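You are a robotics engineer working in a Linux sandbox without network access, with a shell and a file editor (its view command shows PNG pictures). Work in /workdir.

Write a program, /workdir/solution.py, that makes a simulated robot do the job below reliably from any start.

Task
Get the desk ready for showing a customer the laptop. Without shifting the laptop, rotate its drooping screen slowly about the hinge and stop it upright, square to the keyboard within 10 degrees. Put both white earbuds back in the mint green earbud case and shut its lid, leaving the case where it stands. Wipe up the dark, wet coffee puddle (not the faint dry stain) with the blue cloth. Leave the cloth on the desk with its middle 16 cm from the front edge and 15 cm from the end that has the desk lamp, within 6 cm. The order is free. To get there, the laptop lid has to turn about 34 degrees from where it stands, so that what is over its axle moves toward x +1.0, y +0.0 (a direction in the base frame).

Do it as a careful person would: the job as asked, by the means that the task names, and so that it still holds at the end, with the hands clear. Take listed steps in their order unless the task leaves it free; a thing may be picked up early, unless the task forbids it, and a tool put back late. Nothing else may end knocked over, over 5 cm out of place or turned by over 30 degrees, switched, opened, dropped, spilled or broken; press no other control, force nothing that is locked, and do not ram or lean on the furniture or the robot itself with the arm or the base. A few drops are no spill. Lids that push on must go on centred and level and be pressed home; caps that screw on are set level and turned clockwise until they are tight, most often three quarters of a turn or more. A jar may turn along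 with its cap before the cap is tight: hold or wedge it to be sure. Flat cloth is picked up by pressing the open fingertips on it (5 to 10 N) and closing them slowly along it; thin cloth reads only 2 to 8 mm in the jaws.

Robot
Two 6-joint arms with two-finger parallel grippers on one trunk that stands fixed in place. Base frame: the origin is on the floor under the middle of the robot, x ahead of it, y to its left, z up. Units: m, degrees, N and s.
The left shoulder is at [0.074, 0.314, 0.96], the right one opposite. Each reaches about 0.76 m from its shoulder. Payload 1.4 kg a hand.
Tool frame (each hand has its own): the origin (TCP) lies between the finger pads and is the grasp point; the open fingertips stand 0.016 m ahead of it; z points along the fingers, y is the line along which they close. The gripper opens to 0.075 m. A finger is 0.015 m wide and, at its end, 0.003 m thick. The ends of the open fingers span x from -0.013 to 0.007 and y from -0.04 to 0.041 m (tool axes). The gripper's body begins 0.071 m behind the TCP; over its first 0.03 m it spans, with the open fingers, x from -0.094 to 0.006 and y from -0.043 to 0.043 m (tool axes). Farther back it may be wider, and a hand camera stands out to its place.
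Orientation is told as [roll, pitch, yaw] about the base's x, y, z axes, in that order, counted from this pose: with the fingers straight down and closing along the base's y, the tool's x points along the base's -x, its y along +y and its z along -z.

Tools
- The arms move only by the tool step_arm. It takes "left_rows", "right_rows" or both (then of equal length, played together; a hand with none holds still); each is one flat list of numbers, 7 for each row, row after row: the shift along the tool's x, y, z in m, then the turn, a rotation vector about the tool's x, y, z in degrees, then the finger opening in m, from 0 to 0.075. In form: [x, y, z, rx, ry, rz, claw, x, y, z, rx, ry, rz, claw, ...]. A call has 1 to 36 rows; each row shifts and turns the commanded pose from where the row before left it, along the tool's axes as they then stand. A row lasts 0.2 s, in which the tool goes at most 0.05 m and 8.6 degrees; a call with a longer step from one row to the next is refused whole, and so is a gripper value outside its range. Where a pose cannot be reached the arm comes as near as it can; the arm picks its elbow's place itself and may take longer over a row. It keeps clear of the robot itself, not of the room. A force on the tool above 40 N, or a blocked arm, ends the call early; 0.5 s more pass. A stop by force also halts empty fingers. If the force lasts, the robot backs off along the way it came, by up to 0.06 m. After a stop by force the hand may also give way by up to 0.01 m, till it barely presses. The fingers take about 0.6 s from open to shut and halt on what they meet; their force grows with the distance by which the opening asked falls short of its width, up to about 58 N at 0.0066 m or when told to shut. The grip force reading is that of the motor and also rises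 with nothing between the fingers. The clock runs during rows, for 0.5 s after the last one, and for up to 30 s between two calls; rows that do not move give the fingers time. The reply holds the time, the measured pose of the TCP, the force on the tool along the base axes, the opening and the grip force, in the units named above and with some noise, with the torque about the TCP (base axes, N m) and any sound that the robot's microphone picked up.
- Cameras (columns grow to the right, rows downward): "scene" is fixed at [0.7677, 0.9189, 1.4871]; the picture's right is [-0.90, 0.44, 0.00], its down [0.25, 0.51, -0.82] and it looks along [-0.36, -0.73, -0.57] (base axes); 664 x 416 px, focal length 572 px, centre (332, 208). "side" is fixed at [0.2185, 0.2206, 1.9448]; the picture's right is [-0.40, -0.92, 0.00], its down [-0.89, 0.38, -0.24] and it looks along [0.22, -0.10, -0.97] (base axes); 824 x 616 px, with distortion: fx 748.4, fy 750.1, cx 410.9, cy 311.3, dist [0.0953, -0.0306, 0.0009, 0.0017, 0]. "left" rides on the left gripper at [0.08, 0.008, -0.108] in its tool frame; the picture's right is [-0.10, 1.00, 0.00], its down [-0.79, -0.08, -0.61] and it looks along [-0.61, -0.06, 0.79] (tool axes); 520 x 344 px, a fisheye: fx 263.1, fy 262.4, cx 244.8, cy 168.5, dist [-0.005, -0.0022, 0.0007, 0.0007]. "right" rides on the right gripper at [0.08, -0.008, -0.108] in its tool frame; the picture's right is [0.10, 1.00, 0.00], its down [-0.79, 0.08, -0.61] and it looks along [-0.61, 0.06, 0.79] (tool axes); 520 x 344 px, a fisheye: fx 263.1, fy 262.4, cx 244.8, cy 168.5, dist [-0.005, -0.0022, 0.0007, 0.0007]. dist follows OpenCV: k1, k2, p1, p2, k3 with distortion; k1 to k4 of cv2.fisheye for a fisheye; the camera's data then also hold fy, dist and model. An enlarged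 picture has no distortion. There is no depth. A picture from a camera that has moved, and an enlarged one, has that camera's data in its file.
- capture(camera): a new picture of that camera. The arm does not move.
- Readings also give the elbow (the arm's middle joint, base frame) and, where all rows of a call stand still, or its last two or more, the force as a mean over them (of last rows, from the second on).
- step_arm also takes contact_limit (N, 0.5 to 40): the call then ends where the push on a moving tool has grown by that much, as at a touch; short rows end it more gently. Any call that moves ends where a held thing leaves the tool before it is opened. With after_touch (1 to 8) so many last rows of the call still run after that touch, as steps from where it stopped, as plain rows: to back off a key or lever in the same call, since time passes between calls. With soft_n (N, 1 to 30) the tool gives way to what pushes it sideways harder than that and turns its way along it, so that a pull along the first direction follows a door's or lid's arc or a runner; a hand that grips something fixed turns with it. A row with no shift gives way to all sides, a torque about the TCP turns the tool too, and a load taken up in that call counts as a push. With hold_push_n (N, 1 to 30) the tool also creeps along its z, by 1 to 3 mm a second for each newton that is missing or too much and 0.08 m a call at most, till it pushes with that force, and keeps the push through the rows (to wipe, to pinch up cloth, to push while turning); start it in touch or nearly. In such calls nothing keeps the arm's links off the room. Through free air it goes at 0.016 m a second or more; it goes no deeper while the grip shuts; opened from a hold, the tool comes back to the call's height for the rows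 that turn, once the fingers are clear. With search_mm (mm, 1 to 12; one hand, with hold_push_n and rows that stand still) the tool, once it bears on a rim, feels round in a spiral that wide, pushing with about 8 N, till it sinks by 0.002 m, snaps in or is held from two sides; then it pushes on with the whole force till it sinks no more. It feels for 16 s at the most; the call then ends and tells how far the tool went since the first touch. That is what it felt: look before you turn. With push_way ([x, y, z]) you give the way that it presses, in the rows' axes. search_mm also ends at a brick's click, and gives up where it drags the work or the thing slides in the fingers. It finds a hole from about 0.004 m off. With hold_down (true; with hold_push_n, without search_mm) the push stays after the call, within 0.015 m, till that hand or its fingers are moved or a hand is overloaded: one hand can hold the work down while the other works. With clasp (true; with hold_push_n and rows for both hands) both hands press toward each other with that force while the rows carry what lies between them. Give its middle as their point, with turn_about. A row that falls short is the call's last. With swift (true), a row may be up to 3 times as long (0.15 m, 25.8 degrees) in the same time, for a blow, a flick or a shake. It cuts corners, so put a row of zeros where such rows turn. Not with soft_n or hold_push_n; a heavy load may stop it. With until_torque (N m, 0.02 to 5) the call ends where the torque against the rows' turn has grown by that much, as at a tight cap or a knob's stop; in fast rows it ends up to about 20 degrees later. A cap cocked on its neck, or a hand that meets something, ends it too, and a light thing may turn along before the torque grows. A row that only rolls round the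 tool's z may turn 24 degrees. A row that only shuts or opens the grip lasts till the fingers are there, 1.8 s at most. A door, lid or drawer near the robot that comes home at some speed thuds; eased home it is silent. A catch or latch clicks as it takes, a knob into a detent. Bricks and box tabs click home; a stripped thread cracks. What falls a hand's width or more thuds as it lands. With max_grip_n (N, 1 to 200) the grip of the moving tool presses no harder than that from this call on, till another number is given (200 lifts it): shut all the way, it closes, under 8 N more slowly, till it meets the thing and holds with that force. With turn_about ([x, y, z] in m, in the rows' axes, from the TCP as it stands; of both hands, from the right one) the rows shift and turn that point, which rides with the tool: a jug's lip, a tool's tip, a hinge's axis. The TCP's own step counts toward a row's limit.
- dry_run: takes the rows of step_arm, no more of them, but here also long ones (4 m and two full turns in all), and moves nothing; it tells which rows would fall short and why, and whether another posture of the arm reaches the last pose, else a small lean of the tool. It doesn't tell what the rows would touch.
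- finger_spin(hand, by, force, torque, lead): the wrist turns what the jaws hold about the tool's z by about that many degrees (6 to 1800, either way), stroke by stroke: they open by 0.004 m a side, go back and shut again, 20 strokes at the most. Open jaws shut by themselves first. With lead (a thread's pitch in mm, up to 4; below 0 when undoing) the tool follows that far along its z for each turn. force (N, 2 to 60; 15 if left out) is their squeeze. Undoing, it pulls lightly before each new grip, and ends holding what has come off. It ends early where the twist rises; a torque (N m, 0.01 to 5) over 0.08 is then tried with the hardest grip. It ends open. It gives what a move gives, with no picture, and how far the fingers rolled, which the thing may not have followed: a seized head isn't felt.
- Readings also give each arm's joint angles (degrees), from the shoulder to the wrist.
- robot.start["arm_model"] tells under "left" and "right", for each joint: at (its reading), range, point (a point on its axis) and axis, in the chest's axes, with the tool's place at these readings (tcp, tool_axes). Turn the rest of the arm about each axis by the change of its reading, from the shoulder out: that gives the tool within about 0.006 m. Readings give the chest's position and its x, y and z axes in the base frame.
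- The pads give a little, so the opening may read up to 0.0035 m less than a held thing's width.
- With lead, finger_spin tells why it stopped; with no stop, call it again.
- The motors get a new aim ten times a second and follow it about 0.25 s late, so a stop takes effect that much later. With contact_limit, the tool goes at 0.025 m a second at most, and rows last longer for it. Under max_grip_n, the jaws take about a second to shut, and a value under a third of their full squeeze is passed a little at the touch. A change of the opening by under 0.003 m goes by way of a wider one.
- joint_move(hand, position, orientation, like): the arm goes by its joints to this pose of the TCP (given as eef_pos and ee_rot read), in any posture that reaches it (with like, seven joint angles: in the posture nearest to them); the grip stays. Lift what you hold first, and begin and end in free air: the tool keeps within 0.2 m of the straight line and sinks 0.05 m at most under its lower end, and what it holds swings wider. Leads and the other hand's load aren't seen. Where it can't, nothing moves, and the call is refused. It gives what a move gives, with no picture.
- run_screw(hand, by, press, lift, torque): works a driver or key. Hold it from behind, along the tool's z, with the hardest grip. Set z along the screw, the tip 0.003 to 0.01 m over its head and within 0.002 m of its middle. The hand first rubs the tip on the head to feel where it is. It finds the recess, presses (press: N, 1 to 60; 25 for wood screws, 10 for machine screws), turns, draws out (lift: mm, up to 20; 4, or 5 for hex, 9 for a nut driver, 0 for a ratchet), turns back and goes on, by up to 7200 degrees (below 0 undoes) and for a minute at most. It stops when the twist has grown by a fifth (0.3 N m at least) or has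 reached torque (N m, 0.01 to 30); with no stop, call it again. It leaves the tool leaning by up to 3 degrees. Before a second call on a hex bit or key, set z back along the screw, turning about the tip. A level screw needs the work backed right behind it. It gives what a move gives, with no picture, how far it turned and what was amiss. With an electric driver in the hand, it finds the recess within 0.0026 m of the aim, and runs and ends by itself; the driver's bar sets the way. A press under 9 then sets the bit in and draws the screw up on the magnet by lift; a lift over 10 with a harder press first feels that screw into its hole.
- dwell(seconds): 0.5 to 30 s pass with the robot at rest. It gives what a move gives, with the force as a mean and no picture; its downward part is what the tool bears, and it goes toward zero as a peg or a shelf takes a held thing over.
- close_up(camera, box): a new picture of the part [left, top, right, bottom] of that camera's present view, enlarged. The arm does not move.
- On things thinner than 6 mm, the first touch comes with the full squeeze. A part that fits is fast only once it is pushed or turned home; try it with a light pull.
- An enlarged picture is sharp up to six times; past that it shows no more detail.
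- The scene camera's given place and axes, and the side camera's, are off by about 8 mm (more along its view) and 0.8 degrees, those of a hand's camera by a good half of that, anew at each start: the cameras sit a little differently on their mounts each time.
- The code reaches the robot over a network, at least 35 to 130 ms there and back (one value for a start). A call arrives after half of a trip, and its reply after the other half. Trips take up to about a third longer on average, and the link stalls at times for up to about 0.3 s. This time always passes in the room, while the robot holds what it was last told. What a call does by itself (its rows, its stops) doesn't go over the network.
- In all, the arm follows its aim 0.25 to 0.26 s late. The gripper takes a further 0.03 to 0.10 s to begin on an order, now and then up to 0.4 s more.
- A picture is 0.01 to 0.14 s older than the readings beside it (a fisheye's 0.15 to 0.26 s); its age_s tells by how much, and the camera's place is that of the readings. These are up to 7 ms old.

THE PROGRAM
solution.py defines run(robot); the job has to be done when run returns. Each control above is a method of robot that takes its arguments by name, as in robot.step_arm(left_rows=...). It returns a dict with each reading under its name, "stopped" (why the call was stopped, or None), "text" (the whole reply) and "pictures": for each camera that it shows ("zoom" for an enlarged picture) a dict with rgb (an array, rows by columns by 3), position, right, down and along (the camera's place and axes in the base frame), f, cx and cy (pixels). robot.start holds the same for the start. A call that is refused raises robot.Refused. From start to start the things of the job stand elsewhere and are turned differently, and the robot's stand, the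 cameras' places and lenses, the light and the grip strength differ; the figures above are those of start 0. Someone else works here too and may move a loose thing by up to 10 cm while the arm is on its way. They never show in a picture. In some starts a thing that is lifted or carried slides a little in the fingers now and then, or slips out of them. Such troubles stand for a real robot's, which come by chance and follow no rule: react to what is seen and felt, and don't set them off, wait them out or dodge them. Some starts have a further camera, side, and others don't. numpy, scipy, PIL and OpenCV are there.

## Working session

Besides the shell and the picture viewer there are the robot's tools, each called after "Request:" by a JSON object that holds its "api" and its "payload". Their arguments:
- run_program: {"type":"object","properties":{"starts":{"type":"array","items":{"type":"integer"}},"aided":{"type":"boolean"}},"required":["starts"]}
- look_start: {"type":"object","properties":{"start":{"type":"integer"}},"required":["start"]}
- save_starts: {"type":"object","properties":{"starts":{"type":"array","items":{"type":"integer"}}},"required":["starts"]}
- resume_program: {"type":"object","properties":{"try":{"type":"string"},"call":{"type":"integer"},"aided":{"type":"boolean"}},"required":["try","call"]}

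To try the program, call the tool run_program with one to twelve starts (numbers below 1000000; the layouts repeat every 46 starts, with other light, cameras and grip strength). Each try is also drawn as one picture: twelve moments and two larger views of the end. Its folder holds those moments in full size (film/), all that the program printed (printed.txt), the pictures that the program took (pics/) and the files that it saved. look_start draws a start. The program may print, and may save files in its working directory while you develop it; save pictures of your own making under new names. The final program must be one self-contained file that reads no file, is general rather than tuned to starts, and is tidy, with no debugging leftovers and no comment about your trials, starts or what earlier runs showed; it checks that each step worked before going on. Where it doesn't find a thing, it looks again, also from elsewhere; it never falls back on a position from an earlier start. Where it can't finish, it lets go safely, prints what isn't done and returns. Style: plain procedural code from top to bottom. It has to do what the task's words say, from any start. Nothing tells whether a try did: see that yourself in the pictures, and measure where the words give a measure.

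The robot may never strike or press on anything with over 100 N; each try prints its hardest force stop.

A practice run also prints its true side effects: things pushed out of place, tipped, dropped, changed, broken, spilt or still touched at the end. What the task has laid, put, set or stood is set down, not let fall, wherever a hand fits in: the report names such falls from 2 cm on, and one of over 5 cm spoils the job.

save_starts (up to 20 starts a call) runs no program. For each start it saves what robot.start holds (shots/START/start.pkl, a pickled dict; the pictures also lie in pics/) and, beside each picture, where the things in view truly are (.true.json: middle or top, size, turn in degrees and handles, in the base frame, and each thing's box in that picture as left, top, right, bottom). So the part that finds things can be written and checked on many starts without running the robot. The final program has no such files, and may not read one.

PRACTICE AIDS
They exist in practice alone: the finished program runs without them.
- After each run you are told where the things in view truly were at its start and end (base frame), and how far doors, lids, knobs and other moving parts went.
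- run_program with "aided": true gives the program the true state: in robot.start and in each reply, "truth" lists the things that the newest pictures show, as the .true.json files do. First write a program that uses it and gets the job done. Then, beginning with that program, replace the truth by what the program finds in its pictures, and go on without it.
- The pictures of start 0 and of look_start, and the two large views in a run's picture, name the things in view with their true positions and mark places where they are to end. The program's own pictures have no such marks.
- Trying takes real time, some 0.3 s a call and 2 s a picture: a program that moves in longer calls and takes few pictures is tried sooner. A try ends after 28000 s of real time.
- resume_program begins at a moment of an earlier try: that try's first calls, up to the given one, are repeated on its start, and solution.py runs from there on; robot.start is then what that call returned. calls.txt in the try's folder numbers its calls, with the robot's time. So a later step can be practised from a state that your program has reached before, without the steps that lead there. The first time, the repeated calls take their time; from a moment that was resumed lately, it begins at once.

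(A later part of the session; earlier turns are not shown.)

View /workdir/view/a.png

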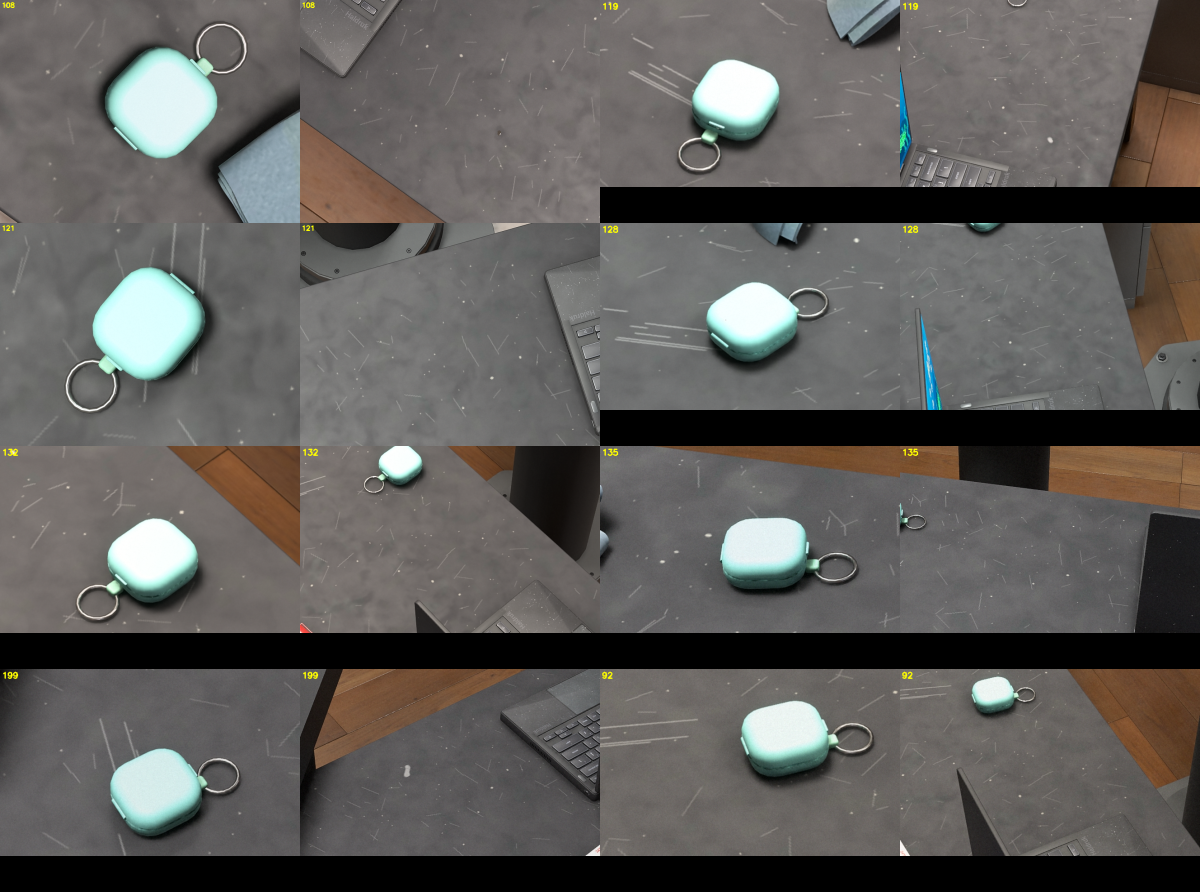

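```bash
cd /workdir; cat src/10_head.py src/20_arm.py src/30_move.py
```

```text
"""Get the desk ready: laptop screen upright, earbuds in their shut case, puddle wiped, cloth put by."""
import itertools

import cv2
import numpy as np
from scipy import ndimage
from scipy.optimize import least_squares
from scipy.spatial import cKDTree
from scipy.spatial.transform import Rotation

HANDS = ("left", "right")
UP = np.array([0.0, 0.0, 1.0])
DESK_Z = 0.75
OPEN = 0.075

now = {}             # the newest readings
aim = {}             # each hand's wanted pose
sent = {}            # the pose last sent to each hand's motors
pressing = {}        # the force that each hand was last told to exert
jaws = {}            # the opening asked of each gripper
holding = {}         # for a hand that holds something: the pose in which it took it
lenses = {}          # each camera's data
camera_in_hand = {}  # the given place and axes of each hand's camera, in tool axes
mount = {}           # how far each hand's camera truly sits from that place
world = {}           # the things found so far


class Trouble(Exception):
    """A step could not be finished."""


class Slip(Trouble):
    """What the fingers held has left them."""


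# ---------------------------------------------------------------- geometry

def turn(axis, degrees):
    """Rotation matrices about one axis (0, 1, 2 for x, y, z) for any array of angles."""
    a = np.radians(np.asarray(degrees, float))
    i, j = (axis + 1) % 3, (axis + 2) % 3
    R = np.zeros(a.shape + (3, 3))
    R[..., axis, axis] = 1
    R[..., i, i] = R[..., j, j] = np.cos(a)
    R[..., j, i] = np.sin(a)
    R[..., i, j] = -np.sin(a)
    return R


def heading(degrees):
    return turn(2, degrees)[..., 0]


def bearing(v):
    return np.degrees(np.arctan2(v[..., 1], v[..., 0]))


def wrap(degrees, period=360):
    return (degrees + period / 2) % period - period / 2


def apply(R, v):
    return np.einsum("...ij,...j->...i", R, v)


def unit(v):
    return v / np.linalg.norm(v, axis=-1, keepdims=True)


def at_height(p, z):
    return np.array([p[0], p[1], z])


def apart(a, b):
    return float(np.hypot(a[0] - b[0], a[1] - b[1]))


def grid(*ranges):
    """Every combination of the given values, as one flat array for each range."""
    return [g.ravel().astype(float) for g in np.meshgrid(*ranges, indexing="ij")]


def attitude(azimuth, tilt, lean=0.0):
    """Tool axes: fingers down, tilted toward the azimuth (the camera stays behind), leant to its left."""
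    return turn(2, azimuth) @ turn(1, -np.asarray(tilt)) @ turn(0, lean) @ np.diag([-1.0, 1.0, -1.0])


# ---------------------------------------------------------------- the arms' kinematics and room to move

SHOULDER = {"left": np.array([0.06, 0.3, 0.96]), "right": np.array([0.06, -0.3, 0.96])}
SHOULDER_OUT, UPPER_ARM, FOREARM, FOREARM_KINK, WRIST = 0.02, 0.264, 0.2522, 13.76, 0.074
WRIST_TO_TCP = np.array([0.044, 0.0, 0.1663])
JOINT_LOW = np.array([-140, -80, 0, -86, -72, -115])
JOINT_HIGH = np.array([140, 112, 158, 86, 72, 115])
JOINT_STIFFNESS = np.array([80, 80, 80, 10, 10, 10])
JOINT_FRICTION = np.array([0.25, 0.95, 0.55, 0.43, 0.31, 0.3])
BASE_PLATE = (np.array([0.046, 0.0, 0.831]), np.eye(3), np.array([0.122, 0.44, 0.032]))
TIP = np.array([0.0005, 0.0, 0.016])
FINGER_OUTLINE = np.array([(x, y, z) for z, xs, ys in ((0.017, (-0.006, 0.007), (-0.001, 0.004)),
                                                       (-0.008, (-0.035, 0.008), (-0.001, 0.009)),
                                                       (-0.05, (-0.08, 0.009), (-0.001, 0.03))) for x in xs for y in ys])


def solve_joints(hand, p, R, straightest=1.0):
    """Joint angles for poses, and the degrees left to the nearest limit (below 0: out of reach)."""
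    w = p - apply(R, WRIST_TO_TCP) - SHOULDER[hand]
    swing = bearing(w)
    x, z = (apply(turn(2, -swing), np.broadcast_to(R[..., i], w.shape)) for i in (0, 2))
    pitch = np.arctan2(-z[..., 2], z[..., 0])
    level = -turn(1, np.degrees(pitch))[..., 2]
    roll = np.arctan2((x * np.cross(z, level)).sum(-1), (x * level).sum(-1))
    out = np.hypot(w[..., 0], w[..., 1]) - SHOULDER_OUT - WRIST * np.cos(pitch)
    rise = w[..., 2] + WRIST * np.sin(pitch)
    cosine = (out ** 2 + rise ** 2 - UPPER_ARM ** 2 - FOREARM ** 2) / (2 * UPPER_ARM * FOREARM)
    bend = np.arccos(np.clip(cosine, -1, straightest))
    lift = np.arctan2(out, rise) - np.arctan2(FOREARM * np.sin(bend), UPPER_ARM + FOREARM * np.cos(bend))
    nod = pitch - lift - bend + np.radians(90 - FOREARM_KINK)
    q = np.stack([np.radians(swing), lift, bend, nod, np.arcsin(np.clip(z[..., 1], -1, 1)), roll], -1)
    q = np.degrees(q)
    slack = np.minimum(q - JOINT_LOW, JOINT_HIGH - q).min(-1)
    return q, np.minimum(slack, (0.95 - cosine) * 100)


def arm_shape(hand, q):
    """The TCP, the tool's axes and points along the forearm and wrist for joint angles."""
    plane = turn(2, q[..., 0])
    upper = plane @ turn(1, q[..., 1])
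    fore = upper @ turn(1, q[..., 2])
    link = fore @ turn(1, q[..., 3] + FOREARM_KINK - 90)
    elbow = SHOULDER[hand] + SHOULDER_OUT * plane[..., 0] + UPPER_ARM * upper[..., 2]
    wrist = elbow + FOREARM * fore[..., 2]
    centre = wrist + WRIST * link[..., 0]
    R = link @ turn(2, q[..., 4]) @ turn(0, q[..., 5]) @ turn(1, 90)
    links = [elbow + (wrist - elbow) * s for s in (0, 0.33, 0.67, 1)] + [centre, centre + 0.045 * link[..., 2]]
    return centre + apply(R, WRIST_TO_TCP), R, np.stack(links, -2)


def hand_balls(opening):
    """Balls (x, y, z, radius in tool axes) that fill the fingers, and those of the body and camera."""
    blade = [(0.003, 0.013), (-0.004, 0.012), (0.002, 0.001), (-0.013, 0.002), (0.001, -0.012), (-0.023, -0.009),
             (0.0, -0.027), (-0.02, -0.027), (-0.037, -0.023), (-0.058, -0.038)]
    fingers = [(x, side * (opening / 2 + r), z, r) for x, z in blade for side in (-1, 1)
               for r in [0.002 + 0.12 * (0.013 - z)]]
    body = [(x, side * y, z, r) for x in (-0.008, -0.032, -0.056, -0.081) for side in (-1, 1)
            for y, z, r in ((opening / 2 + 0.014, -0.056, 0.016), (0.028, -0.074, 0.017))]
    body += [(-0.044, 0, -0.105, 0.034), (-0.044, 0, -0.14, 0.034), (-0.085, 0, -0.1, 0.018),
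             (0.092, 0, -0.118, 0.021)] + [(x, 0, -0.12, 0.012) for x in (0.005, 0.025, 0.045, 0.065)]
    return np.array(fingers), np.array(body)


def tip_depth(R, opening):
    """How far the lowest corner of the fingertips lies under the TCP."""
    corners = np.array([TIP + [x, y * (opening / 2 + 0.002), 0] for x in (-0.005, 0.005) for y in (-1, 1)])
    return -(R[..., 2, :] @ corners.T).min(-1)


def gap_to_boxes(points, radii, boxes):
    """The smallest gap between balls (second last axis) and boxes given as (middle, axes, half sizes)."""
    gap = np.full(points.shape[:-2], 1.0)
    for middle, axes, half in boxes:
        d = np.abs((points - middle) @ axes) - half
        outside = np.linalg.norm(np.maximum(d, 0), axis=-1) + np.minimum(d.max(-1), 0)
        gap = np.minimum(gap, (outside - radii).min(-1))
    return gap


def placed(balls, p, R):
    return p[..., None, :] + balls[:, :3] @ np.swapaxes(R, -1, -2)


def other_arm(hand):
    """Boxes round the other arm, as it stands."""
    other = HANDS[hand == "left"]
    (p, R), links = aim[other], arm_shape(other, solve_joints(other, *aim[other])[0])[2]
    return [(c, np.eye(3), np.full(3, 0.05)) for c in links[1:5]] + [(p - 0.06 * R[:, 2], R, np.array([0.11, 0.07, 0.08]))]


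def clearance(hand, p, R, opening, touch=(), further=()):
    """The gap between the arm and everything known; the fingers alone may meet the things named in touch."""
    things = obstacles()
    links = arm_shape(hand, solve_joints(hand, p, R)[0])[2]
    p = np.broadcast_to(p, links.shape[:-2] + (3,))
    fingers, body = hand_balls(opening)
    robot_parts = [BASE_PLATE, (SHOULDER[hand] - 0.01 * UP, np.eye(3), np.full(3, 0.045)), *further]
    everything = robot_parts + [box for boxes in things.values() for box in boxes]
    untouchable = robot_parts + [box for name, boxes in things.items() if name not in touch for box in boxes]
    return np.minimum.reduce([gap_to_boxes(placed(fingers, p, R), fingers[:, 3], untouchable),
                              gap_to_boxes(placed(body, p, R), body[:, 3] + 0.004, everything),
                              gap_to_boxes(links, 0.045, everything)])


def best_pose(hand, points, axes, cost, opening, touch=(), room=0.015, checked=(0, -1)):
    """The cost and index of the best candidate. Each has its axes and, down the first axis, the points to reach;
    at the checked ones it also needs room."""
    slack = solve_joints(hand, points, axes)[1].min(0)
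    cost = np.where(slack > 0.5, cost + (np.maximum(6 - slack, 0) / 3) ** 2, np.inf)
    best = (np.inf, 0)
    for some in np.array_split(np.argsort(cost), len(cost) // 400 + 1):
        if cost[some[0]] >= best[0]:
            break
        gap = np.min([clearance(hand, points[i, some], axes[some], opening, touch) for i in checked], 0)
        total = np.where(gap > 0.2 * room, cost[some] + (4 * np.maximum(1 - gap / room, 0)) ** 2, np.inf)
        best = min(best, (total.min(), some[total.argmin()]))
    return best


# ---------------------------------------------------------------- the shapes of the things

LAPTOP_WIDTH, HINGE_Z = 0.275, 0.767
DISPLAY = np.array([(-0.003, -0.133, 0.0), (-0.003, 0.133, 0.0), (-0.179, 0.133, 0.0), (-0.179, -0.133, 0.0)])
TUB_HALF, TUB_RIM_Z, TUB_TO_HINGE, LID_OPEN = 0.025, 0.763, 0.026, 110.0
BUD_Z, BUD_STEM, BUD_OPENING = DESK_Z + 0.0056, 0.022, 0.034
BUD_HEAD = np.array([0.0069, 0.006, 0.0059])


def lid_axes(yaw, angle):
    """A lid's axes: x from its free edge to the hinge, y along the hinge, z out of its back."""
    return turn(2, yaw) @ turn(1, angle)


def obstacles():
    """Boxes round the things found so far, by name."""
    things = {"desk": [(np.array([0.0, 0.0, DESK_Z - 0.5]), np.eye(3), np.array([3, 3, 0.5]))]}
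    if "laptop" in world:
        hinge, yaw, angle = (world["laptop"][k] for k in ("at", "yaw", "angle"))
        axes, half = lid_axes(yaw, angle), LAPTOP_WIDTH / 2 + 0.008
        things["laptop"] = [(hinge - heading(yaw) * 0.09 - 0.008 * UP, turn(2, yaw), np.array([0.105, half, 0.009]))]
        things["screen"] = [(hinge - axes[:, 0] * 0.095, axes, np.array([0.1, half, 0.012]))]
    if "case" in world:
        middle, yaw, angle = (world["case"][k] for k in ("at", "yaw", "angle"))
        axes, hinge = lid_axes(yaw, angle), middle + heading(yaw) * TUB_TO_HINGE
        things["tub"] = [(middle - 0.007 * UP, turn(2, yaw), np.array([TUB_HALF, TUB_HALF, 0.007]))]
        things["ring"] = [(middle - heading(yaw) * 0.04 - 0.009 * UP, turn(2, yaw), np.array([0.016, 0.012, 0.004]))]
        things["lid"] = [(hinge + axes @ [-0.026, 0, 0.006], axes, np.array([0.026, TUB_HALF, 0.006]))]
    for i, bud in enumerate(world.get("buds", [])):
        things[i] = [(bud["at"] + heading(bud["yaw"]) * 0.008, turn(2, bud["yaw"]), np.array([0.014, 0.006, 0.006]))]
    return things


# ---------------------------------------------------------------- moving

def measured(hand):
    R = Rotation.from_euler("xyz", now[hand + "_ee_rot"], degrees=True).as_matrix()
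    return np.array(now[hand + "_eef_pos"]), R @ attitude(0, 0)


def send(robot, hand, joints, opening=None, **options):
    """Play a row for each set of joint angles, or several where one would be too long."""
    if opening is not None:
        jaws[hand] = opening
    before, steps = solve_joints(hand, *sent[hand])[0], []
    for q in joints:
        p, R, _ = arm_shape(hand, np.array([before, q]))
        size = max(np.linalg.norm(p[1] - p[0]) / 0.044, Rotation.from_matrix(R[0].T @ R[1]).magnitude() / np.radians(7.8))
        steps += list(np.linspace(before, q, int(size) + 2)[1:])
        before = q
    points, axes, _ = arm_shape(hand, np.array(steps))
    for first in range(0, len(points), 36):
        rows = []
        for p, R in zip(points[first:first + 36], axes[first:first + 36]):
            p0, R0 = sent[hand]
            rows += [*(R0.T @ (p - p0)), *Rotation.from_matrix(R0.T @ R).as_rotvec(degrees=True), jaws[hand]]
            sent[hand] = (p, R)
        now.update(robot.step_arm(**{hand + "_rows": [float(v) for v in rows]}, **options))
        if now["stopped"]:
            aim[hand] = sent[hand] = measured(hand)
            pressing[hand] = np.zeros(3)
            if "left the tool" in now["stopped"]:
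                raise Slip("what the %s hand held slipped out" % hand)
            raise Trouble("the %s arm stopped early (%s)" % (hand, now["stopped"]))


def give_under(hand, q, force):
    """The degrees by which the soft joints give while the tool pushes with a force."""
    moved = arm_shape(hand, q + 0.01 * np.eye(6))[0] - arm_shape(hand, q)[0]
    return np.degrees(moved / np.radians(0.01) @ force / JOINT_STIFFNESS)


def follow(robot, hand, points, axes, force=np.zeros(3), **options):
    """Lead the tool through poses, with the command ahead by the joints' friction and by the force to exert."""
    before = solve_joints(hand, *measured(hand))[0]
    lead = solve_joints(hand, *sent[hand])[0] - before
    joints = []
    for p, R, push in zip(points, axes, np.broadcast_to(force, np.shape(points))):
        q = solve_joints(hand, p, R)[0]
        lead = np.clip(lead + 3 * (q - before), -JOINT_FRICTION, JOINT_FRICTION)
        joints.append(q + lead + give_under(hand, q, push))
        before = q
    aim[hand], pressing[hand] = (points[-1], axes[-1]), push
    send(robot, hand, joints, **options)


def slide(robot, hand, p, R=None, step=0.012, rest=0, force=np.zeros(3), **options):
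    """Move along a straight line while the force changes gradually, then stand still for some rows."""
    (p0, R0), force0 = aim[hand], pressing.get(hand, np.zeros(3))
    twist = np.zeros(3) if R is None else Rotation.from_matrix(R @ R0.T).as_rotvec()
    way = np.linalg.norm(p - p0) + 0.002 * np.linalg.norm(force - force0)
    count = int(np.ceil(max(way / step, np.degrees(np.linalg.norm(twist)) / 5, 1)))
    share = np.minimum(np.arange(1, count + rest + 1) / count, 1)[:, None]
    follow(robot, hand, p0 + share * (p - p0), Rotation.from_rotvec(share * twist).as_matrix() @ R0,
           force0 + share * (force - force0), **options)


def shift(robot, hand, by, **options):
    slide(robot, hand, aim[hand][0] + by, **options)


def touch_down(robot, hand, p, R, newtons):
    """Land gently, going deeper till something bears the push. Returns p at the height of that touch."""
    for _ in range(4):
        slide(robot, hand, p, R, step=0.003, rest=1, force=-newtons * UP)
        sunk, p = p[2] - measured(hand)[0][2], at_height(p, measured(hand)[0][2])
        if sunk < 0.0005 * newtons:
            break
    return p


def set_jaws(robot, hand, opening, rows=3, **options):
    """Open or shut the fingers with the arm at rest, and return the opening that they reach."""
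    send(robot, hand, [solve_joints(hand, *sent[hand])[0]] * rows, opening, **options)
    return now[hand + "_gripper_width"]


def settle(robot, hand, within=0.0012):
    """Work against friction until the reading shows the TCP at its aim."""
    p, R = aim[hand]
    wanted = solve_joints(hand, p, R)[0]
    for _ in range(5):
        if np.linalg.norm(measured(hand)[0] - p) < within:
            return
        q = solve_joints(hand, *measured(hand))[0]
        miss, lead = wanted - q, solve_joints(hand, *sent[hand])[0] - q
        lead = np.where(lead * np.sign(miss) > 0.7 * JOINT_FRICTION, lead,
                        np.clip(lead + 6 * miss, -0.7 * JOINT_FRICTION, 0.7 * JOINT_FRICTION))
        send(robot, hand, [wanted + np.clip(lead, -2 * JOINT_FRICTION, 2 * JOINT_FRICTION)] * 2)


def nearest_joints(hand, p, R):
    return np.clip(solve_joints(hand, p, R, 0.96)[0], JOINT_LOW, JOINT_HIGH)


def trace(hand, waypoints, count=30):
    """Poses along straight lines in joint space."""
    q = np.vstack([np.linspace(a, b, count) for a, b in zip(waypoints, waypoints[1:])])
    p, R, _ = arm_shape(hand, q)
    twist = np.linalg.norm(Rotation.from_matrix(R[1:] @ R[:-1].transpose(0, 2, 1)).as_rotvec(), axis=1)
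    way = np.maximum(np.linalg.norm(np.diff(p, axis=0), axis=1), 0.25 * twist)
    return q, p, R, np.concatenate([[0], np.cumsum(way + 1e-9)])


def plan_way(hand, p, R, opening, room, rise):
    """The lowest, most direct joint path to a pose that keeps clear of everything known."""
    p0, R0 = aim[hand]
    q0, q1 = solve_joints(hand, p0, R0)[0], nearest_joints(hand, p, R)
    if np.linalg.norm(arm_shape(hand, q1)[0] - p) > 0.005:
        raise Trouble("the %s arm does not reach far enough" % hand)
    heights = [h for h in (0, 0.02, 0.045, 0.08, 0.13, 0.2) if h >= rise]
    detours = [np.zeros(3)] + [r * heading(a) for r in (0.06, 0.12, 0.2) for a in range(0, 360, 60)]
    options = sorted(itertools.product(heights, heights, detours),
                     key=lambda o: o[0] + o[1] + 0.5 * max(o[0], o[1]) + 0.6 * np.linalg.norm(o[2]))
    best, best_lack = None, np.inf
    for up0, up1, detour in options:
        a, b = nearest_joints(hand, p0 + up0 * UP, R0), nearest_joints(hand, p + up1 * UP, R)
        middle, middle_axes, _ = arm_shape(hand, (a + b) / 2)
        waypoints = [q0, a, nearest_joints(hand, middle + detour, middle_axes), b, q1]
        _, points, axes, way = trace(hand, waypoints, 14)
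        gap = clearance(hand, points, axes, opening, further=other_arm(hand))
        needed = np.minimum(room, np.minimum(gap[0] + 0.15 * way, gap[-1] + 0.15 * (way[-1] - way)) - 0.002)
        lack = (needed - gap).max()
        if lack < best_lack:
            best, best_lack = waypoints, lack
        if lack <= 0:
            break
    if best_lack > 0.6 * room:
        raise Trouble("no clear way for the %s arm" % hand)
    return best


def travel(robot, hand, p, R, opening=None, step=0.032, room=0.03, rise=0.0):
    """Go to a pose through free air, easing in and out."""
    widest = max(jaws[hand], opening or 0, now[hand + "_gripper_width"])
    q, _, _, way = trace(hand, plan_way(hand, p, R, widest, room, rise))
    count = int(np.ceil(way[-1] / step * 1.25)) + 1
    pace = np.minimum(np.minimum(np.arange(1, count + 1), np.arange(count, 0, -1)), 1 + count / 8)
    marks = np.cumsum(pace) / pace.sum() * way[-1]
    points, axes, _ = arm_shape(hand, np.stack([np.interp(marks, way, joint) for joint in q.T], -1))
    follow(robot, hand, points, axes, opening=opening)


def posture(hand, swing, reach, z, tilt):
    """A pose in the arm's own upright plane."""
    return at_height(SHOULDER[hand] + reach * heading(swing), z), attitude(swing, tilt)


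def park(robot, hand):
    """Put an arm aside, where it neither hides the work nor is in the other's way."""
    p, R = posture(hand, world["desk"]["yaw"] + (80 if hand == "left" else -80), 0.28, 0.96, 10)
    if hand not in holding and np.linalg.norm(aim[hand][0] - p) > 0.01:
        travel(robot, hand, p, R, OPEN, room=0.05)


def make_room(robot, hand):
    park(robot, HANDS[hand == "left"])


def overlook(robot, hand, point, height, blind_side=np.zeros(3)):
    """Hold a hand at some height with its fingers pointing at a place, and its camera off that place's blind side
    if possible. Returns whether it could."""
    make_room(robot, hand)
    swing, tilt = grid(np.arange(-90, 91, 15), np.arange(-20, 51, 5))
    R = attitude(bearing(point - SHOULDER[hand]) + swing, tilt)
    p = point + R[:, :, 2] * height / R[:, 2:, 2]
    behind = unit(p + apply(R, camera_in_hand[hand][0]) - point) @ blind_side
    cost = (swing / 60) ** 2 + (tilt / 20) ** 2 + (np.maximum(behind - 0.1, 0) / 0.08) ** 2
    cost, k = best_pose(hand, p[None], R, cost, OPEN, room=0.04)
    if np.isfinite(cost):
        travel(robot, hand, p[k], R[k], OPEN, room=0.045)
    return np.isfinite(cost)


def set_down(robot, hand, p, R):
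    """Lower what a hand holds to a pose at the desk, and let it go."""
    travel(robot, hand, p + max(aim[hand][0][2] - p[2], 0.03) * UP, R, room=0.02)
    slide(robot, hand, p + 0.003 * UP, R, step=0.008)
    set_jaws(robot, hand, now[hand + "_gripper_width"] + 0.02)
    del holding[hand]
    shift(robot, hand, 0.06 * UP)


def let_go(robot):
    """Put back whatever the hands still hold, and lift them clear of the desk."""
    for hand in HANDS:
        if hand in holding and now[hand + "_gripper_width"] > 0.0015:
            set_down(robot, hand, *holding[hand])
        holding.pop(hand, None)
        p, R = aim[hand]
        if p[2] < DESK_Z + 0.09:
            slide(robot, hand, at_height(p, DESK_Z + 0.09), R, step=0.008)
```

```bash
cd /workdir; cat src/40_sight.py src/50_find.py | head -330
```

```text
# ---------------------------------------------------------------- pictures

def project(view, points, widest=1.0):
    """Pixel positions of points; far outside the picture for those that the camera cannot see."""
    x, y, z = np.moveaxis((points - view["position"]) @ view["axes"], -1, 0)
    k = view.get("dist", np.zeros(5))
    if view.get("model") == "fisheye":
        r = np.hypot(x, y) + 1e-9
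        angle = np.arctan2(r, z)
        scale = angle * np.polyval([k[3], k[2], k[1], k[0], 1], angle ** 2) / r
        a, b, visible = x * scale, y * scale, angle < widest
    else:
        a, b = x / np.maximum(z, 1e-3), y / np.maximum(z, 1e-3)
        r2 = a * a + b * b
        scale, visible = np.polyval([k[4], k[1], k[0], 1], r2), (z > 1e-3) & (r2 < 1.2)
        a, b = (a * scale + 2 * k[2] * a * b + k[3] * (r2 + 2 * a * a),
                b * scale + 2 * k[3] * a * b + k[2] * (r2 + 2 * b * b))
    pixels = np.stack([view["f"] * a + view["cx"], view.get("fy", view["f"]) * b + view["cy"]], -1)
    return np.where(visible[..., None], pixels, -9999.0)


def rays(view, pixels):
    """Unit directions in which pixels look."""
    K = np.array([[view["f"], 0, view["cx"]], [0, view.get("fy", view["f"]), view["cy"]], [0, 0, 1.0]])
    undistort = cv2.fisheye.undistortPoints if view.get("model") == "fisheye" else cv2.undistortPoints
    flat = undistort(np.array(pixels, float).reshape(-1, 1, 2), K, np.array(view.get("dist", np.zeros(5)), float))
    d = np.column_stack([flat[:, 0], np.ones(len(flat))]) @ view["axes"].T
    return d / np.linalg.norm(d, axis=1, keepdims=True)


def on_level(eye, point, z):
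    """Where the line of sight from the eye through a point meets a height."""
    return eye + (point - eye) * (z - eye[2]) / (point[..., 2:] - eye[2])


def box_corners(middle, axes, half):
    return middle + (np.array(list(itertools.product((-1, 1), repeat=3))) * half) @ axes.T


def cover(mask, view, points):
    """Mark the outline of a convex body in a mask."""
    pixels = project(view, points, 1.5)
    pixels = pixels[pixels[:, 0] > -9999]
    if len(pixels) > 2:
        cv2.fillConvexPoly(mask, cv2.convexHull(np.round(pixels).astype(np.int32)), 1)


def own_parts(view):
    """The pixels in which the robot sees itself."""
    mask = np.zeros(view["rgb"].shape[:2], np.uint8)
    ring = heading(np.arange(0, 360, 30)) @ view["axes"].T
    for x, y in zip(*grid([-0.085, 0, 0.085], np.linspace(-0.405, 0.405, 11))):
        cover(mask, view, box_corners(BASE_PLATE[0] + [x, y, 0], np.eye(3), np.array([0.044, 0.043, 0.037])))
    for hand in HANDS:
        p, R = measured(hand)
        fingers, body = hand_balls(now[hand + "_gripper_width"])
        if hand == view["camera"]:
            for side in (-1, 1):
                shape = FINGER_OUTLINE + [0, now[hand + "_gripper_width"] / 2, 0]
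                for part in (shape[:8], shape[4:]):
                    cover(mask, view, p + (part * [1, side, 1]) @ R.T)
            if hand in holding:
                cover(mask, view, box_corners(p + R @ [0, 0, 0.011], R, np.array([0.024, 0.008, 0.008])))
            mask[max(int(project(view, p + R @ [0.007, 0, -0.05])[1]), 0):] = 1
            continue
        links = np.vstack([SHOULDER[hand] - 0.05 * UP, arm_shape(hand, solve_joints(hand, p, R)[0])[2]])
        for a, b in zip(links, links[1:]):
            cover(mask, view, np.vstack([a + 0.06 * ring, b + 0.06 * ring]))
        for ball in np.vstack([fingers, body]):
            cover(mask, view, p + R @ ball[:3] + (ball[3] + 0.015) * ring)
    return mask


def lens_axes(picture):
    return np.column_stack([picture[k] for k in ("right", "down", "along")])


def read_picture(camera, picture):
    """A view: the camera's data, and for each pixel its brightness and colour against the grey desk."""
    view = dict(picture, camera=camera, axes=lens_axes(picture))
    view["position"] = np.array(picture["position"], float)
    if camera in HANDS:
        view["hand"] = (*measured(camera), now[camera + "_gripper_width"])
        view["position"] += view["hand"][1] @ mount.get(camera, np.zeros(3))
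    view["clear"] = 1 - own_parts(view)
    rgb = picture["rgb"].astype(np.float32) + 3
    level = rgb.mean(-1)
    grey = (np.ptp(rgb, axis=-1) < 0.16 * level) & (level > 45) & (level < 190) & (view["clear"] > 0)
    rgb /= np.median(rgb[grey], 0) if grey.any() else 100
    level = rgb.mean(-1)
    red, blue = ((rgb[..., i] - rgb[..., 1]) / (level + 0.04) for i in (0, 2))
    view["layers"] = np.dstack([level, red, blue, view["clear"]]).astype(np.float32)
    return view


def capture(robot, camera):
    lenses[camera] = robot.capture(camera=camera)["pictures"][camera]
    return read_picture(camera, lenses[camera])


def close_up(robot, camera, at, half):
    """An enlarged view of the surroundings of a point, or None where the camera does not look that way."""
    lens = dict(lenses[camera], axes=lens_axes(lenses[camera]))
    if camera in HANDS:
        p, R = measured(camera)
        lens.update(position=p + R @ camera_in_hand[camera][0], axes=R @ camera_in_hand[camera][1])
    size = np.array(lens["rgb"].shape[1::-1])
    middle = project(lens, at)
    if not np.all((middle > 0) & (middle < size)):
        return None
    shape = np.ones(2) if camera in HANDS else size / size[1]
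    reach = shape * min(half * lens["f"] / np.linalg.norm(at - lens["position"]), size[1] / 2 - 1)
    middle = np.clip(middle, reach, size - reach)
    reply = robot.close_up(camera=camera, box=[int(v) for v in (*(middle - reach), *(middle + reach))])
    return read_picture(camera, reply["pictures"]["zoom"])


def sample(view, points):
    """Brightness, redness, blueness and whether the sight is clear, at points in space."""
    pixels = project(view, points).astype(np.float32)
    flat = pixels.reshape(-1, pixels.shape[-2], 2)
    values = cv2.remap(view["layers"], flat[..., 0], flat[..., 1], cv2.INTER_LINEAR).reshape(pixels.shape[:-1] + (4,))
    return values[..., 0], values[..., 1], values[..., 2], values[..., 3] > 0.99


def level_points(origin, yaw, xs, ys, z=DESK_Z):
    """A level grid of points, with rows along the yaw and columns to its left."""
    return at_height(origin, z) + xs[:, None, None] * heading(yaw) + ys[None, :, None] * heading(yaw + 90)


def blobs(mask, least):
    """The connected parts of a mask that have some least number of pixels, largest first."""
    count, labels, stats, _ = cv2.connectedComponentsWithStats(mask.astype(np.uint8))
    areas = stats[:, cv2.CC_STAT_AREA]
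    return [labels == i for i in sorted(range(1, count), key=lambda i: -areas[i]) if areas[i] >= least]


# ---------------------------------------------------------------- finding things

def finger_edges(view, offsets):
    """How sharply the fingertips' outline shows, if the camera sat off its place by each offset."""
    p, R, opening = view["hand"]
    back, heel, toe, outer, flank = [(-0.0209, 0, -0.004), (-0.0042, 0, 0.016), (0.0049, 0.0007, 0.016),
                                     (0.0049, 0.0031, 0.016), (0.0049, 0.0067, -0.004)]
    edges = np.linspace([back, heel, toe, outer], [heel, toe, outer, flank], 10, axis=1) + [0, opening / 2, 0]
    edges = p + np.concatenate([edges, edges * [1, -1, 1]])[:, 1:-1] @ R.T
    along = np.diff(project(view, edges[:, [0, -1]]), axis=1)[..., None]
    along /= np.linalg.norm(along, axis=2, keepdims=True)
    pixels = project(view, edges - (offsets @ R.T)[:, None, None]).astype(np.float32).reshape(len(offsets), -1, 2)
    picture = np.log(cv2.GaussianBlur(view["rgb"].astype(np.float32), (0, 0), 0.7) + 8)
    du, dv = (cv2.remap(cv2.Sobel(picture, cv2.CV_32F, *order), pixels[..., 0], pixels[..., 1], cv2.INTER_LINEAR)
              .reshape(len(offsets), 8, -1, 3) for order in ((1, 0), (0, 1)))
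    return np.sqrt(np.abs(du * along[:, :, 1] - dv * along[:, :, 0]).mean(-1)).mean(-1) @ np.tile([1, 1, 0.7, 1.5], 2)


def find_mount(hand, views):
    """How far a hand's camera sits from its given place, told by where it sees the open fingertips."""
    best = np.zeros(3)
    for steps, size in ((12, 0.001), (5, 0.00025)):
        across = np.arange(-steps, steps + 1) * size
        offsets = best + np.stack(grid(across, across, np.arange(-7, 8) * 2.5 * size), -1) @ camera_in_hand[hand][1].T
        best = offsets[sum(finger_edges(view, offsets) for view in views).argmax()]
    return best


def is_grey(level, red, blue):
    return (np.abs(red) < 0.07) & (np.abs(blue) < 0.07) & (level < 1.45)


def is_brown(red, blue, least):
    return (red > 0.4 * least) & (blue < -0.3 * least) & (red - blue > least)


def find_desk(views):
    """The desk's front corner at the lamp's end (the right one), and the way from the front edge inward."""
    span = np.arange(-1.0, 1.001, 0.004)
    floor, beyond = np.zeros((2, len(span), len(span)), np.float32)
    for view in views:
        points = level_points(np.zeros(3), 0, span, span, DESK_Z - 0.008)
        level, red, blue, clear = sample(view, points)
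        steep = (view["position"][2] - DESK_Z) / np.linalg.norm(points - view["position"], axis=-1)
        weight = clear * (0.25 * steep ** 2 if view["camera"] in HANDS else steep)
        brown, white = is_brown(red, blue, 0.2), (level > 1.55) & (np.abs(red) + np.abs(blue) < 0.14)
        floor += weight * (1.0 * brown - is_grey(level, red, blue))
        beyond += weight * (1.0 * (brown | white) - is_grey(level, red, blue))

    def steps(evidence, yaw, axis):
        """For lines across one axis: how well the near side looks like no desk, and the far side like desk."""
        turned = cv2.warpAffine(evidence, cv2.getRotationMatrix2D((len(span) // 2,) * 2, -yaw, 1), evidence.shape)
        near, far = (ndimage.uniform_filter1d(np.roll(turned, k, axis), 8, axis) for k in (4, -4))
        return np.sqrt(np.maximum(near, 0) * np.maximum(-far, 0))

    yaws = np.arange(-80.0, 80.1, 1.0)
    fronts = np.array([steps(floor, yaw, 0).sum(1) * (span > 0.1) * (span < 0.6) for yaw in yaws])
    i, j = np.unravel_index(fronts.argmax(), fronts.shape)
    ends = steps(beyond, yaws[i], 1)[j:j + 130].sum(0) * (span < 0)
    if fronts.max() < 8 or ends.max() < 4:
        return None
    corner = DESK_Z * UP + span[j] * heading(yaws[i]) + span[ends.argmax()] * heading(yaws[i] + 90)
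    equations = []
    for view, (side, length) in itertools.product(views, ((0, 0.9), (1, -0.55))):
        for inward, along, weight in desk_edge(view, corner, yaws[i] + 90 * side, length):
            equations.append(weight * np.array([1 - side, side, -along, inward]))
    equations = np.vstack(equations + [0.3 * np.eye(3, 4)])
    x, y, twist = np.linalg.lstsq(equations[:, :3], equations[:, 3], rcond=None)[0]
    return dict(at=corner + turn(2, yaws[i]) @ [x, y, 0], yaw=yaws[i] + np.degrees(twist))


def desk_edge(view, corner, yaw, length):
    """Weighted points of the innermost long edge near a line through the corner, with desk on its inner side."""
    inward, along = np.arange(-0.04, 0.075, 0.002), np.linspace(0, length, int(abs(length) / 0.01))
    points = level_points(corner, yaw, inward, along)
    level, red, blue, clear = sample(view, points)
    brighter, redder = (np.roll(a, -2, 0) - np.roll(a, 2, 0) for a in (np.log(level + 0.05), red - blue))
    change = np.maximum(brighter, 0) / 0.3 + np.maximum(-brighter - 0.3, 0) / 0.2 + np.maximum(-redder, 0) / 0.2
    edge = np.minimum(change, 1) * (change > 0.4) * np.roll(is_grey(level, red, blue) & clear, -3, 0) * np.roll(clear, 3, 0)
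    edge[:3] = edge[-3:] = 0
    slants = np.tan(np.radians(np.arange(-5, 5.1, 0.25)))[:, None, None]
    rows = np.arange(len(inward))[:, None] + np.round(slants * (along - along.mean()) / 0.002).astype(int)
    lines = edge[np.clip(rows, 0, len(inward) - 1), np.arange(len(along))]
    votes = ndimage.gaussian_filter1d(lines.sum(-1), 1.0, axis=1)
    slant = votes.max(1).argmax()
    peaks = (votes[slant] == ndimage.maximum_filter1d(votes[slant], 5)) & (votes[slant] > max(0.7 * votes.max(), 10))
    if not peaks.any():
        return []
    row = np.flatnonzero(peaks)[-1]
    on = np.flatnonzero(lines[slant, row] > 0)
    rows = rows[slant, row, on]
    sight = np.linalg.norm(points[rows, on] - view["position"], axis=1)
    error = sight * (0.06 if view["camera"] in HANDS else 0.01) * sight / (view["position"][2] - DESK_Z)
    return zip(inward[rows], along[on], 0.01 / error)


def desk_points(step, z=DESK_Z):
    """A grid over the part of the desk on which the job's things can lie."""
    return level_points(world["desk"]["at"], world["desk"]["yaw"], np.arange(0.002, 0.6, step), np.arange(0.002, 1.0, step), z)


def share_in_sight(blob, clear, margin=3):
    """The share of a blob's rim that nothing hides, judged some pixels outside it."""
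    return clear[np.abs(ndimage.distance_transform_edt(blob == 0) - margin) < 0.7].mean()


def is_cloth(level, red, blue):
    """Blue, or the greenish grey that it turns where it has taken up coffee."""
    return (red < -0.05) & (red > -0.35) & (red + blue > -0.18) & (red + blue < 0) & (level > 0.45)


def is_mint(level, red, blue):
    return (red * level < -0.14) & (red < -0.09) & (blue < 0.015) & (blue > 0.62 * red)


def is_coffee(level, red, blue):
    return is_brown(red, blue, 0.5) & (level < 0.62)


def find_cloth(view):
    """The points of the desk that the cloth covers, and the share of its outline that lies in clear sight."""
    points = desk_points(0.003, DESK_Z + 0.012)
    *colour, clear = sample(view, points)
    mask = is_cloth(*(cv2.GaussianBlur(layer, (0, 0), 1.0) for layer in colour)) & clear
    if "case" in world:
        mask &= np.linalg.norm(points - world["case"]["at"], axis=-1) > 0.042
    mask = ndimage.binary_closing(ndimage.binary_opening(mask, iterations=3), iterations=3)
    for blob in blobs(mask, 400)[:1]:
        blob = ndimage.binary_fill_holes(blob)
        return points[blob], share_in_sight(blob, clear, 12 if view["camera"] in HANDS else 3)
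    return None, 0.0


def find_puddle(view):
    """The points of the desk that the puddle covers, its glints included."""
    points = desk_points(0.002)[8:]
    *colour, clear = sample(view, points)
    coffee = ndimage.binary_opening(is_coffee(*colour) & clear)
    for blob in blobs(ndimage.binary_closing(coffee, iterations=3), 400)[:1]:
        hull = np.zeros(blob.shape, np.uint8)
        cv2.fillConvexPoly(hull, cv2.convexHull(np.argwhere(blob)[:, ::-1].astype(np.int32)), 1)
        if share_in_sight(hull, clear) > 0.97:
            return points[(hull > 0) & ndimage.binary_fill_holes(ndimage.binary_closing(blob | (colour[0] > 1.3), iterations=2))]
    return None


def find_cloth_shift(view, cloth):
    """How far the cloth lies from the points that it was thought to cover, though part of it may be hidden.
    Its size in the picture tells how high the camera is."""
    span = np.arange(-0.12, 0.121, 0.006)
    shifts = np.stack(grid(span, span, np.arange(-0.03, 0.021, 0.01)), -1)
    around = cloth.mean(0) + np.stack(grid(span[::2], span[::2], [0]), -1)
    away = cKDTree(cloth).query(around)[0]
    inside = away[away < 0.03] < 0.003
    *colour, clear = sample(view, shifts[:, None] + around[away < 0.03])
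    agreement = clear * (is_cloth(*colour) - 0.5) * (2 * inside - 1)
    match = agreement.sum(-1) / inside.sum() - 0.5 * np.linalg.norm(shifts * [1, 1, 1.4], axis=1)
    best = match.argmax()
    if agreement[best, inside].mean() > 0.08:
        return shifts[best] * [1, 1, 0]
    return None if sample(view, cloth[::5])[3].mean() > 0.4 else np.zeros(3)


def find_wet(view):
    """The points in and round the puddle's place that still show coffee, or None if that place is hidden."""
    points = desk_points(0.002)[12:]
    level, red, blue, clear = sample(view, points)
    screen = np.zeros_like(view["clear"])
    for box in obstacles().get("screen", []):
        cover(screen, view, box_corners(*box))
    clear &= cv2.remap(screen, project(view, points).astype(np.float32), None, cv2.INTER_NEAREST) == 0
    clear &= ~ndimage.binary_dilation(ndimage.binary_opening(is_cloth(level, red, blue), iterations=2), iterations=8)
    away = cKDTree(world["puddle"]).query(points, distance_upper_bound=0.05)[0]
    if not np.any(away < 0.015) or clear[away < 0.015].mean() < 0.97:
        return None
    tint = cv2.GaussianBlur(red - blue, (0, 0), 1.0)
    wet = clear & (away < 0.03) & (tint - np.percentile(tint[clear & (away < 0.05)], 30) > 0.08)
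    wet &= ~ndimage.binary_propagation(np.arange(len(wet))[:, None] + 0 * wet == 0, mask=tint > 0.3)
    return points[sum(blobs(wet, 6), np.zeros_like(wet))]


def rounded_squares(rings):
    """Points of a half of the case, which is given by how far its wall draws in at some heights."""
    circle = heading(np.arange(5, 360, 10))
    square = np.sign(circle) * np.abs(circle) ** 0.65
    return np.vstack([square * [TUB_TO_HINGE - inset, TUB_HALF - inset, 0] + z * UP for z, inset in rings])


TUB_SHAPE = rounded_squares([(-0.013, 0.006), (-0.0087, 0.0012), (-0.005, 0), (-0.001, 0)])
LID_SHAPE = rounded_squares([(0.0003, 0), (0.0045, 0.0004), (0.0087, 0.0021), (0.0108, 0.0055)]) - [TUB_TO_HINGE, 0, 0]
LUG_SHAPE = box_corners(np.array([-0.027, 0, -0.0057]), np.eye(3), np.array([0.0066, 0.0033, 0.0027]))
```

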